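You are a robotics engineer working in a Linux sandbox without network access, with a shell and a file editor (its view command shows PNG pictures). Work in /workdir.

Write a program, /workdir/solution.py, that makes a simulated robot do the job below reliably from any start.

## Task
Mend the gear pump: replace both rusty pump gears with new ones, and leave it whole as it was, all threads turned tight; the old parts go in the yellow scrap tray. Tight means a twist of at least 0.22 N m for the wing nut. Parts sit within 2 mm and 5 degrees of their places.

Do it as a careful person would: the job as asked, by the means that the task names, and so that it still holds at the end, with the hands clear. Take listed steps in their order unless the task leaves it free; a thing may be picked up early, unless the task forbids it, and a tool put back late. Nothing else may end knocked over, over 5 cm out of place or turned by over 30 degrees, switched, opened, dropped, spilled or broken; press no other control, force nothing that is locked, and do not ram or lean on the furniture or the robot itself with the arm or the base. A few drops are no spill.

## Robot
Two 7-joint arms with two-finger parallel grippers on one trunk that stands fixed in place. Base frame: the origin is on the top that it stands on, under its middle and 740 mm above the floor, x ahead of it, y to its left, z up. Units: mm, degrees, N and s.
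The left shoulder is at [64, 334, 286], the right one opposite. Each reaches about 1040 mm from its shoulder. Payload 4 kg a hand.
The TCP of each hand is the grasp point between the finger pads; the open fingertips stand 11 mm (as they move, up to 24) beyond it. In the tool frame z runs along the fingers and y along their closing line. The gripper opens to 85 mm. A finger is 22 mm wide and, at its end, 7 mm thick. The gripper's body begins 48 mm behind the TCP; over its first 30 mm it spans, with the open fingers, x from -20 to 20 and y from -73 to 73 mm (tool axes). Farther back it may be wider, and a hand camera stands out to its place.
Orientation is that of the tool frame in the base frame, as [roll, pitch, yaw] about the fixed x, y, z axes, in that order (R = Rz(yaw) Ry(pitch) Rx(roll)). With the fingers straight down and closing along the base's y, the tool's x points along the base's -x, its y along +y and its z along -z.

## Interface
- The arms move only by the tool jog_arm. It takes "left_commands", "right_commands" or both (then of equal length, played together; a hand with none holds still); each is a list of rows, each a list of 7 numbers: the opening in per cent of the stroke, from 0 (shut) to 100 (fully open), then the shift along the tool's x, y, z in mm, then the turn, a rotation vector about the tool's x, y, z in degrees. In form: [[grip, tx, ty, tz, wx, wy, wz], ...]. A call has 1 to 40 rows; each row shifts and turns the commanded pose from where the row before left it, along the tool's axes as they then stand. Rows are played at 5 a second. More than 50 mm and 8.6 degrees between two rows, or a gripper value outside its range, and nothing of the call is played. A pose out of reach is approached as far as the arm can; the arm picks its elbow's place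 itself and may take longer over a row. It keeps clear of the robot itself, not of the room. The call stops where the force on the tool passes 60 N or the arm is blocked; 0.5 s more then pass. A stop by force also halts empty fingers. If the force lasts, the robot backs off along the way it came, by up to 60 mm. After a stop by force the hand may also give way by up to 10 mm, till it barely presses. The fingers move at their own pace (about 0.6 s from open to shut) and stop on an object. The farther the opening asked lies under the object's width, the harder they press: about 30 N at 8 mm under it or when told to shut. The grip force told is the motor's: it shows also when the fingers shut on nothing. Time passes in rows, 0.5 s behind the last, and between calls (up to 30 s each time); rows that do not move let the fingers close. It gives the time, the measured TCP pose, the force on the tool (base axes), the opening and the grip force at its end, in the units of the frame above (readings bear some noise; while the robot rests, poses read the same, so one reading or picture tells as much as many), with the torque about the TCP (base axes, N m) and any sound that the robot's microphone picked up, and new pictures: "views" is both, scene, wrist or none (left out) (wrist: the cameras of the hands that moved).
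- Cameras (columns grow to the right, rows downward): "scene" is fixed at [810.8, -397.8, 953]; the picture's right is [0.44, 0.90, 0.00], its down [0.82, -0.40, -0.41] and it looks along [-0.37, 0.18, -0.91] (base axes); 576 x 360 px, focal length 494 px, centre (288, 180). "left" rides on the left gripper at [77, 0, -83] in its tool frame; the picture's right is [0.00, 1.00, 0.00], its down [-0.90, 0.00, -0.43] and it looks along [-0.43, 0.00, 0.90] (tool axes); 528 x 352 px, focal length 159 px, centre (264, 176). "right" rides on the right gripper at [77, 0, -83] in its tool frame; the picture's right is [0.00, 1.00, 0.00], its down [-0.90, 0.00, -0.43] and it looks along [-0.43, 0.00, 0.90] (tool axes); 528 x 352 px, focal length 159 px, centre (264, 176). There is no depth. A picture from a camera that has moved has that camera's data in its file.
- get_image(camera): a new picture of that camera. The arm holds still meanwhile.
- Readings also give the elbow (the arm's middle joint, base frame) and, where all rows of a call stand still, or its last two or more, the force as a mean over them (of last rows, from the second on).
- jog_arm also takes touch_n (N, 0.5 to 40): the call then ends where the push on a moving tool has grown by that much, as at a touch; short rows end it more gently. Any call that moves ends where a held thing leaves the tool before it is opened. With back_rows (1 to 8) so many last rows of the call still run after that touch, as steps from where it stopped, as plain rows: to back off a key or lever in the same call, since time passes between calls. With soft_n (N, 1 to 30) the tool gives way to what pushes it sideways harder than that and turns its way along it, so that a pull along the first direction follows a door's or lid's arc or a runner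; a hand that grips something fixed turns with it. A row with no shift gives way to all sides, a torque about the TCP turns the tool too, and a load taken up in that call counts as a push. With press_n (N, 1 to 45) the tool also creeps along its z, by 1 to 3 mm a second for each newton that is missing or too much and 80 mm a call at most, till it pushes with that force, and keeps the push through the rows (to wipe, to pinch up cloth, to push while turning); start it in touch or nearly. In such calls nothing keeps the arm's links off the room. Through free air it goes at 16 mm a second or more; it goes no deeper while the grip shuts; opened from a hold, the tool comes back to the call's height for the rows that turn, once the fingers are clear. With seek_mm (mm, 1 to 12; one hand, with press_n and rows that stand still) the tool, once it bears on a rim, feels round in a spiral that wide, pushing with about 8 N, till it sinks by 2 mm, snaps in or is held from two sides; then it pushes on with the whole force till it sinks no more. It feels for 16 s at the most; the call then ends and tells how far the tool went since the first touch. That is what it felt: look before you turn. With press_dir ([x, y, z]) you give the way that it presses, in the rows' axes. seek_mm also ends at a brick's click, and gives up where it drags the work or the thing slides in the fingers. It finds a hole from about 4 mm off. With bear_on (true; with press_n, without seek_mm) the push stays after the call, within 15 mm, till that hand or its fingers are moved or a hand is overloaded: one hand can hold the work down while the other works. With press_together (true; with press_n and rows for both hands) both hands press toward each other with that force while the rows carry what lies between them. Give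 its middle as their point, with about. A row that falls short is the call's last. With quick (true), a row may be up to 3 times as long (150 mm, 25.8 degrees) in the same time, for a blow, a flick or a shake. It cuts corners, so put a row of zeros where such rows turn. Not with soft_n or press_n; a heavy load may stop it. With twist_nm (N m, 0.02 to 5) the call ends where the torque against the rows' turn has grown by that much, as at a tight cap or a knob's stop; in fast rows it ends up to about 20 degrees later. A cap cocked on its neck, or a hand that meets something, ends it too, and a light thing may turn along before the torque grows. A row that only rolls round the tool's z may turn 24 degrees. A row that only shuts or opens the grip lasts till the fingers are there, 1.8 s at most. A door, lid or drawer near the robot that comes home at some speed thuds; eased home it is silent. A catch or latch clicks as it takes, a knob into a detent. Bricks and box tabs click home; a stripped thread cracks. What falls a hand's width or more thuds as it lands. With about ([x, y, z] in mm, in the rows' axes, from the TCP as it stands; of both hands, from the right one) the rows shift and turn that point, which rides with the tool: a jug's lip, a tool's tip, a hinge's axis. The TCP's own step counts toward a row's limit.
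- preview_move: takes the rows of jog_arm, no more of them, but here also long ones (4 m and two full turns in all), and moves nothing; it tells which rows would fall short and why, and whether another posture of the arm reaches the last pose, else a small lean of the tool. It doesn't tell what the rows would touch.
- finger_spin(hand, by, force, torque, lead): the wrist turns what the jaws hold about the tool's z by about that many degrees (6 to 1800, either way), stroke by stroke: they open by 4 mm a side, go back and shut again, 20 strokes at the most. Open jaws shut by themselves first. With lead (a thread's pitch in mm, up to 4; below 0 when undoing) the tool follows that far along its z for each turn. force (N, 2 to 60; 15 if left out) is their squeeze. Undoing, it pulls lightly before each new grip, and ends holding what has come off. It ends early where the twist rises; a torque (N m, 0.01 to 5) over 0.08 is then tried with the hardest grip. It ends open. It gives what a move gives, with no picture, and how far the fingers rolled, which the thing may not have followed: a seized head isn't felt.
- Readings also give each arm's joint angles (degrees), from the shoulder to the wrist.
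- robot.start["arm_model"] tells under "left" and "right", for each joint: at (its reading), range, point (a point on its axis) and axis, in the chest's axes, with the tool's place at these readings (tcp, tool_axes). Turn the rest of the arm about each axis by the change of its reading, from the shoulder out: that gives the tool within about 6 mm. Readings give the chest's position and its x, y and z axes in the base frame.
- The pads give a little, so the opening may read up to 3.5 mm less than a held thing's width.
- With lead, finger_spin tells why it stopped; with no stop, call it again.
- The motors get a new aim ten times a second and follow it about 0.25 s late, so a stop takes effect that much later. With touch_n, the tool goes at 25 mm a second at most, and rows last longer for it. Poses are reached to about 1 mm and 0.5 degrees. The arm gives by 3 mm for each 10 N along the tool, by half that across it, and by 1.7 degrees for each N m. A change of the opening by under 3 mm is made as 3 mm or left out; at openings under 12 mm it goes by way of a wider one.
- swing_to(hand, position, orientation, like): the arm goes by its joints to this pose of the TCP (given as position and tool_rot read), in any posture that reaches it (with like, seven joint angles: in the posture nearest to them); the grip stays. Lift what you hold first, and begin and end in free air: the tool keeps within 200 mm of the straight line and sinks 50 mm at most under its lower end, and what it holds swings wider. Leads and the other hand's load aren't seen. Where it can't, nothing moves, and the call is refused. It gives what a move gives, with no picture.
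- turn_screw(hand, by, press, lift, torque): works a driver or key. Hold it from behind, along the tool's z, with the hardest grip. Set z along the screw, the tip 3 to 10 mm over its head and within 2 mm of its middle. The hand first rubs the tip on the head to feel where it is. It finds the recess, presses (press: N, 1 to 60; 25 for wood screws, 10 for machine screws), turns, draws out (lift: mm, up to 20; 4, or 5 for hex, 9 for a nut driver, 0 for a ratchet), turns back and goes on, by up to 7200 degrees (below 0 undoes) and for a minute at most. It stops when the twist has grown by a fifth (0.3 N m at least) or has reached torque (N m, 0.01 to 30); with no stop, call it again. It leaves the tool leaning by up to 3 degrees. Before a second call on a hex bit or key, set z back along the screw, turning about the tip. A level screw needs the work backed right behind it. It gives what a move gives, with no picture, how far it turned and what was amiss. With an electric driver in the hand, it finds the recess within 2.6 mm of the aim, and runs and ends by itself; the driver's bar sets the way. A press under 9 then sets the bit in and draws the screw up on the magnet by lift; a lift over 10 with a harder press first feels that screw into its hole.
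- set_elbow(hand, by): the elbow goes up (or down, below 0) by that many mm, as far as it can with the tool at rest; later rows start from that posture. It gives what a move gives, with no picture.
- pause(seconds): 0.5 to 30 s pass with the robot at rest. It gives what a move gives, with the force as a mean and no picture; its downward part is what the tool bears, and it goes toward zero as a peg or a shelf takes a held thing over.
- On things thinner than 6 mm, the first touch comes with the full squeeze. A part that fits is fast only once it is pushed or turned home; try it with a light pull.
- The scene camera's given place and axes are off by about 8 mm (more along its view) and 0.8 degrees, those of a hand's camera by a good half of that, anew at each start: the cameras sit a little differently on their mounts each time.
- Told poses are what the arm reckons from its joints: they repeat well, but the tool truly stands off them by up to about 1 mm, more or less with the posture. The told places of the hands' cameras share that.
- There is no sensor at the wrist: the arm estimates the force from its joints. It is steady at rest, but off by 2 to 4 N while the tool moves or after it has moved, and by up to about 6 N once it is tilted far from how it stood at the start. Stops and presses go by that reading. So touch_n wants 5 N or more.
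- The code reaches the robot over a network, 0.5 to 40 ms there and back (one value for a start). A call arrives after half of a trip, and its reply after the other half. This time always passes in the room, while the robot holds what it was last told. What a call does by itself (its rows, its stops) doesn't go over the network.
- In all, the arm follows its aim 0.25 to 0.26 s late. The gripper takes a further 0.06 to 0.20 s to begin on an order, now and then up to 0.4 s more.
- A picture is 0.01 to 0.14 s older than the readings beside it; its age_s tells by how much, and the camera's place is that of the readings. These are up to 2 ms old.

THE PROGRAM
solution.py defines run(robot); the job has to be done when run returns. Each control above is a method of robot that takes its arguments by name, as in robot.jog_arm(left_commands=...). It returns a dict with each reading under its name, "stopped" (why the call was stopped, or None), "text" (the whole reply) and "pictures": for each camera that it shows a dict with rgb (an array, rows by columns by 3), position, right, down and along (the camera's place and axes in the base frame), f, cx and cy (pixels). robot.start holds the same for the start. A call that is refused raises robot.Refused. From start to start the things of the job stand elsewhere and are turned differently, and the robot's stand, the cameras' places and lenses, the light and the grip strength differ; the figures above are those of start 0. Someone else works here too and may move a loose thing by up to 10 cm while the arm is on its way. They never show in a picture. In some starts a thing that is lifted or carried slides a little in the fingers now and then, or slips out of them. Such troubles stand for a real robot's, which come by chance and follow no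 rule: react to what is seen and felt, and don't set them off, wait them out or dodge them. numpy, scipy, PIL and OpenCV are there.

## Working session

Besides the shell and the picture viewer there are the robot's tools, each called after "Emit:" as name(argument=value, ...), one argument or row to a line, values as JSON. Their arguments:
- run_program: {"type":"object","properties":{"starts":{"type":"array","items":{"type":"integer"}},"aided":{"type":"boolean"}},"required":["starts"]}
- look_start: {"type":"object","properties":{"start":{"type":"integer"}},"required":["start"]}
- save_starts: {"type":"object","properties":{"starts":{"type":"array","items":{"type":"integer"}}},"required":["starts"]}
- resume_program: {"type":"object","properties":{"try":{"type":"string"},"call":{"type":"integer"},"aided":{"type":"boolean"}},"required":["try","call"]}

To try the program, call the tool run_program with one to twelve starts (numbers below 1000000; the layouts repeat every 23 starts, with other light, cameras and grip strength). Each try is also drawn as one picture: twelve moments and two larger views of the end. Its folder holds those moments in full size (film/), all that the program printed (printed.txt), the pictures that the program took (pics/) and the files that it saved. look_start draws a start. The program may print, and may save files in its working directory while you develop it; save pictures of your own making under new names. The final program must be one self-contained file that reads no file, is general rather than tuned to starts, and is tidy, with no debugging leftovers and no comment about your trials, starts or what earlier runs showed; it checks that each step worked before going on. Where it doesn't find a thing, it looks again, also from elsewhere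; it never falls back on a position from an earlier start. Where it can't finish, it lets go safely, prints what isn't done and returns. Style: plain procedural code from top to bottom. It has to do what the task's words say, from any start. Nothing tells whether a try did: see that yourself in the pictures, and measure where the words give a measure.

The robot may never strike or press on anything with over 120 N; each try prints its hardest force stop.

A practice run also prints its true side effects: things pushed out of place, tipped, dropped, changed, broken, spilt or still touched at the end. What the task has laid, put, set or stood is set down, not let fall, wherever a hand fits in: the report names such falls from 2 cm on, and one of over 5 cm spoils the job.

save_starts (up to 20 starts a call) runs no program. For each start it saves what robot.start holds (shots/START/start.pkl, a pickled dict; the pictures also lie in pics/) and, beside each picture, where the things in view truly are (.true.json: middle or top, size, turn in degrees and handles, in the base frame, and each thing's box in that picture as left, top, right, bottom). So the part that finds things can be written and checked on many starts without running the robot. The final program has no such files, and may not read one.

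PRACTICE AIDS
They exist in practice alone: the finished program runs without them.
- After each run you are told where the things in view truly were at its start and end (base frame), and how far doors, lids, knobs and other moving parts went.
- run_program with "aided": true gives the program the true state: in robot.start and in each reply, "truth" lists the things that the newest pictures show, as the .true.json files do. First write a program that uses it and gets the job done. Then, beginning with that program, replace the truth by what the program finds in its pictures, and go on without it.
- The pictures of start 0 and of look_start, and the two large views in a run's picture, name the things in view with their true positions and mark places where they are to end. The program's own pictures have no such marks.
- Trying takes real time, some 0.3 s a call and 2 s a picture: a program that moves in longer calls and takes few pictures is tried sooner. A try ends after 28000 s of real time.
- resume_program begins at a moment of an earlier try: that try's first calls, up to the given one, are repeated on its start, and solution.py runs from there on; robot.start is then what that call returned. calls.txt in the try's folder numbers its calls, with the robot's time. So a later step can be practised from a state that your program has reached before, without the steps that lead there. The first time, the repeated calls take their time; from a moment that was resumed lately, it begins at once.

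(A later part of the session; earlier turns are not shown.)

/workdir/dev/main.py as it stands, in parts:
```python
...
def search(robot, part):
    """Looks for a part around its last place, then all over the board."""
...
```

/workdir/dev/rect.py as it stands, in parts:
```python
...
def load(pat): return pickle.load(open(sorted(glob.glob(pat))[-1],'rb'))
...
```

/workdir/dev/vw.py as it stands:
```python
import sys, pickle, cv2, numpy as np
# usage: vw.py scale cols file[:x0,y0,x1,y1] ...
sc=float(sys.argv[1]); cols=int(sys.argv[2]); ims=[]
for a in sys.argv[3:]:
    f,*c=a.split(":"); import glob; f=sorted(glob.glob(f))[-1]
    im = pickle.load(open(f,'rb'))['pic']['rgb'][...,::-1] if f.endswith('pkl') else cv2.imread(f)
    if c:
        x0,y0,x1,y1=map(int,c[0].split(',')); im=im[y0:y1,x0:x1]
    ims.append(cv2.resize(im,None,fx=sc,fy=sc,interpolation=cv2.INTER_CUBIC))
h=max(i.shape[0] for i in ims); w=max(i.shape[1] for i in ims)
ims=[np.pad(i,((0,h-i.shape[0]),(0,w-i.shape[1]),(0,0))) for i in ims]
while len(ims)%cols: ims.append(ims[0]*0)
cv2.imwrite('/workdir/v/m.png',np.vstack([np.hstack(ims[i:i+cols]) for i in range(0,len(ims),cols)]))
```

View /workdir/v/m.png

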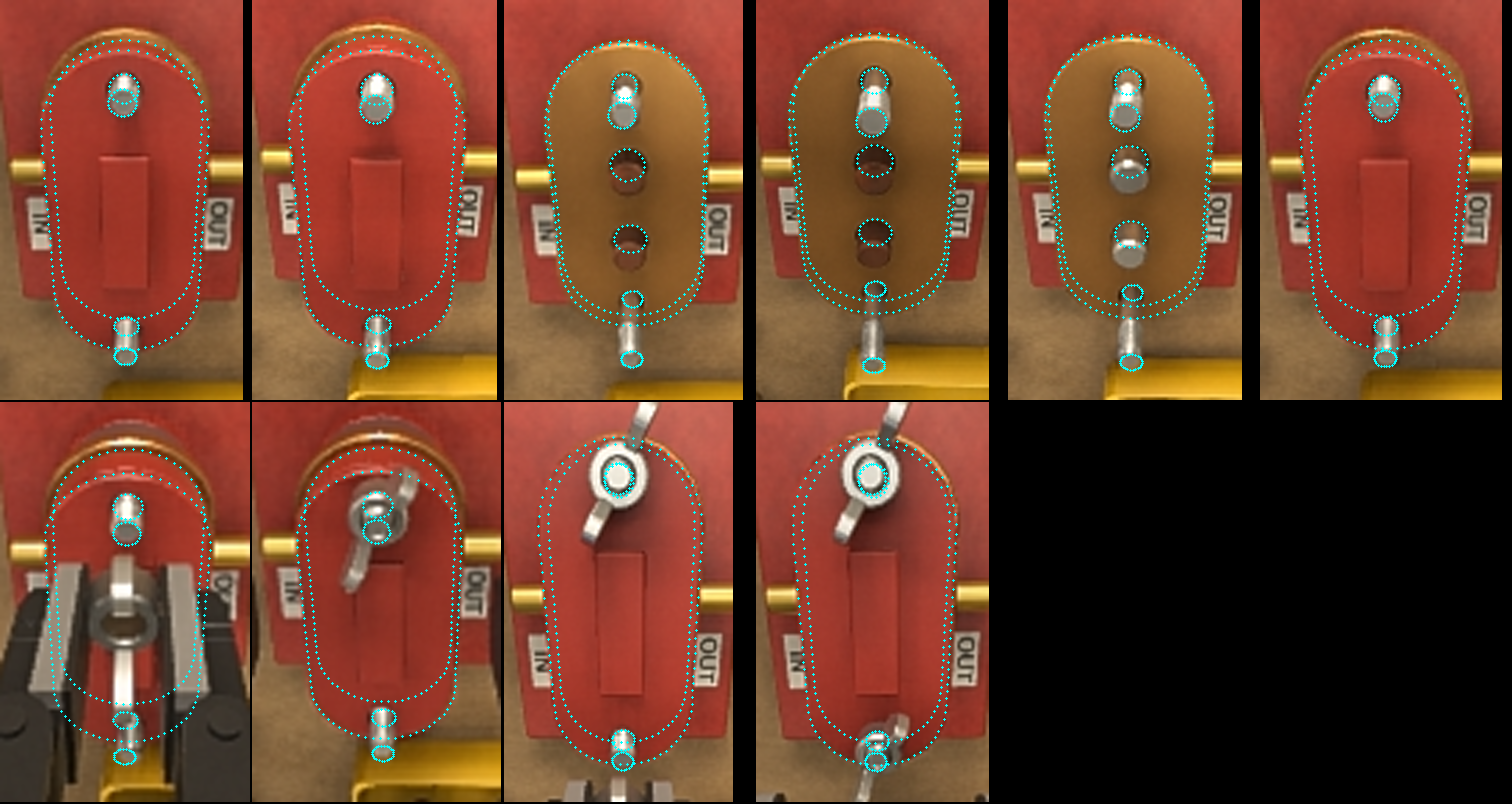

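```bash
cd /workdir
R=runs/016_start8; python dev/vw.py 2.5 3 "$R/s031*:130,40,400,300" "$R/s032*:130,40,400,300" "$R/s033*:130,40,400,300" "$R/s034*:130,40,400,300" "$R/s035*:130,40,400,300" "$R/s036*:130,40,400,300"; python - <<'E'
import pickle,glob,re,numpy as np
for f in sorted(glob.glob('/workdir/runs/016_start8/s03[1-4]*')):
    v=pickle.load(open(f,'rb')); print([(t['centre'],t['yaw'],t['tilt'],t['foot_top_z'],t['size']) for t in v['truth'] if t['name']=='new pump gear'], v['r']['right_position'])
# were things moved in the other runs?
for run in ['011_start1','011_start3','012_start2','012_start4','012_start5','012_start6']:
    fs=sorted(glob.glob(f'/workdir/runs/{run}/s*.pkl'),key=lambda f:int(re.search(r'/s(\d+)_',f).group(1)))
    seen=[]
    for f in fs:
        v=pickle.load(open(f,'rb'))
        for t in v['truth'] or []:
            if 'centre' in t and t['foot_top_z'][0]<24 and 'leaf' not in t['name']:
                if not any(n==t['name'] and np.hypot(*(np.array(c[:2])-t['centre'][:2]))<4 for n,c,_,_ in seen): seen.append((t['name'],t['centre'],t['tilt'],f.split('/')[-1][:-4]))
    print(run,[(n[-8:],int(c[0]),int(c[1]),t,s) for n,c,t,s in seen if 'board' not in n])
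E
```

```text
[([624.0, -334.0, 37.0], 6.0, 0, [12.0, 61.0], [34.0, 34.0, 49.0]), ([590.0, -246.0, 37.0], 98.0, 0, [12.0, 61.0], [34.0, 34.0, 49.0])] [588.9, -246.1, 146.5]
[([624.0, -334.0, 37.0], 6.0, 0, [12.0, 61.0], [34.0, 34.0, 49.0]), ([656.0, -237.0, 29.0], 139.0, 119, [1.0, 56.0], [34.0, 34.0, 49.0])] [589.2, -246.9, 90.4]
[([624.0, -334.0, 37.0], 6.0, 0, [12.0, 61.0], [34.0, 34.0, 49.0]), ([656.0, -237.0, 29.0], 139.0, 119, [1.0, 56.0], [34.0, 34.0, 49.0])] [589.2, -246.8, 146.0]
[([624.0, -334.0, 37.0], 6.0, 0, [12.0, 61.0], [34.0, 34.0, 49.0]), ([656.0, -237.0, 29.0], 139.0, 119, [1.0, 56.0], [34.0, 34.0, 49.0])] [618.8, -246.7, 165.6]
011_start1 [('ump gear', 346, -179, 0, 's01_survey'), ('ump gear', 510, -329, 0, 's01_survey'), ('ump body', 475, -183, 0, 's01_survey'), ('rap tray', 690, -140, 0, 's01_survey'), ('ump gear', 615, -322, 1, 's12_low'), ('wing nut', 384, -293, 1, 's19_low'), ('wing nut', 445, -312, 1, 's26_low'), ('mp cover', 309, -121, 0, 's35_set'), ('ar plate', 310, -205, 0, 's43_set'), ('ump gear', 690, -163, 0, 's51_set'), ('ump gear', 690, -115, 1, 's59_set')]
011_start3 [('ump gear', 629, -322, 0, 's01_survey'), ('ump gear', 646, -257, 0, 's01_survey'), ('ump body', 525, -183, 0, 's01_survey'), ('rap tray', 740, -140, 0, 's01_survey'), ('wing nut', 435, -293, 1, 's11_low'), ('wing nut', 555, -293, 0, 's18_low'), ('mp cover', 360, -121, 0, 's27_set'), ('ar plate', 360, -205, 0, 's35_set'), ('ump gear', 739, -164, 0, 's42_low'), ('ump gear', 739, -116, 1, 's51_set')]
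012_start2 [('ump gear', 597, -318, 0, 's01_survey'), ('ump gear', 418, -287, 0, 's01_survey'), ('ump body', 475, -183, 0, 's01_survey'), ('rap tray', 690, -140, 0, 's01_survey'), ('wing nut', 504, -293, 1, 's11_low'), ('wing nut', 346, -323, 0, 's18_low'), ('mp cover', 311, -121, 0, 's27_set'), ('ar plate', 310, -206, 0, 's35_set'), ('ump gear', 666, -164, 0, 's43_set'), ('ump gear', 665, -117, 1, 's50_low')]
012_start4 [('ump gear', 345, -181, 0, 's01_survey'), ('ump gear', 715, -335, 0, 's01_survey'), ('ump body', 475, -183, 0, 's01_survey'), ('rap tray', 690, -140, 0, 's01_survey'), ('ump gear', 475, -292, 1, 's12_low'), ('wing nut', 384, -294, 1, 's19_low'), ('wing nut', 564, -323, 0, 's26_low'), ('mp cover', 309, -122, 0, 's35_set'), ('ar plate', 310, -206, 0, 's43_set'), ('ump gear', 666, -164, 0, 's51_set'), ('ump gear', 666, -116, 0, 's59_set')]
012_start5 [('ump gear', 565, -268, 0, 's01_survey'), ('ump gear', 605, -337, 0, 's01_survey'), ('ump body', 475, -183, 0, 's01_survey'), ('rap tray', 690, -140, 0, 's01_survey'), ('ump body', 406, -141, 0, 's08_held'), ('wing nut', 385, -293, 0, 's20_low'), ('wing nut', 506, -293, 0, 's36_low')]
012_start6 [('ump gear', 607, -343, 0, 's01_survey'), ('ump gear', 796, -280, 0, 's01_survey'), ('ump body', 525, -183, 0, 's01_survey'), ('rap tray', 701, -134, 0, 's01_survey'), ('wing nut', 435, -294, 0, 's11_low'), ('wing nut', 555, -294, 0, 's18_low'), ('mp cover', 360, -121, 0, 's27_set'), ('ar plate', 360, -206, 0, 's35_set'), ('ump gear', 678, -159, 0, 's43_set'), ('ump gear', 677, -112, 0, 's51_set')]
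```

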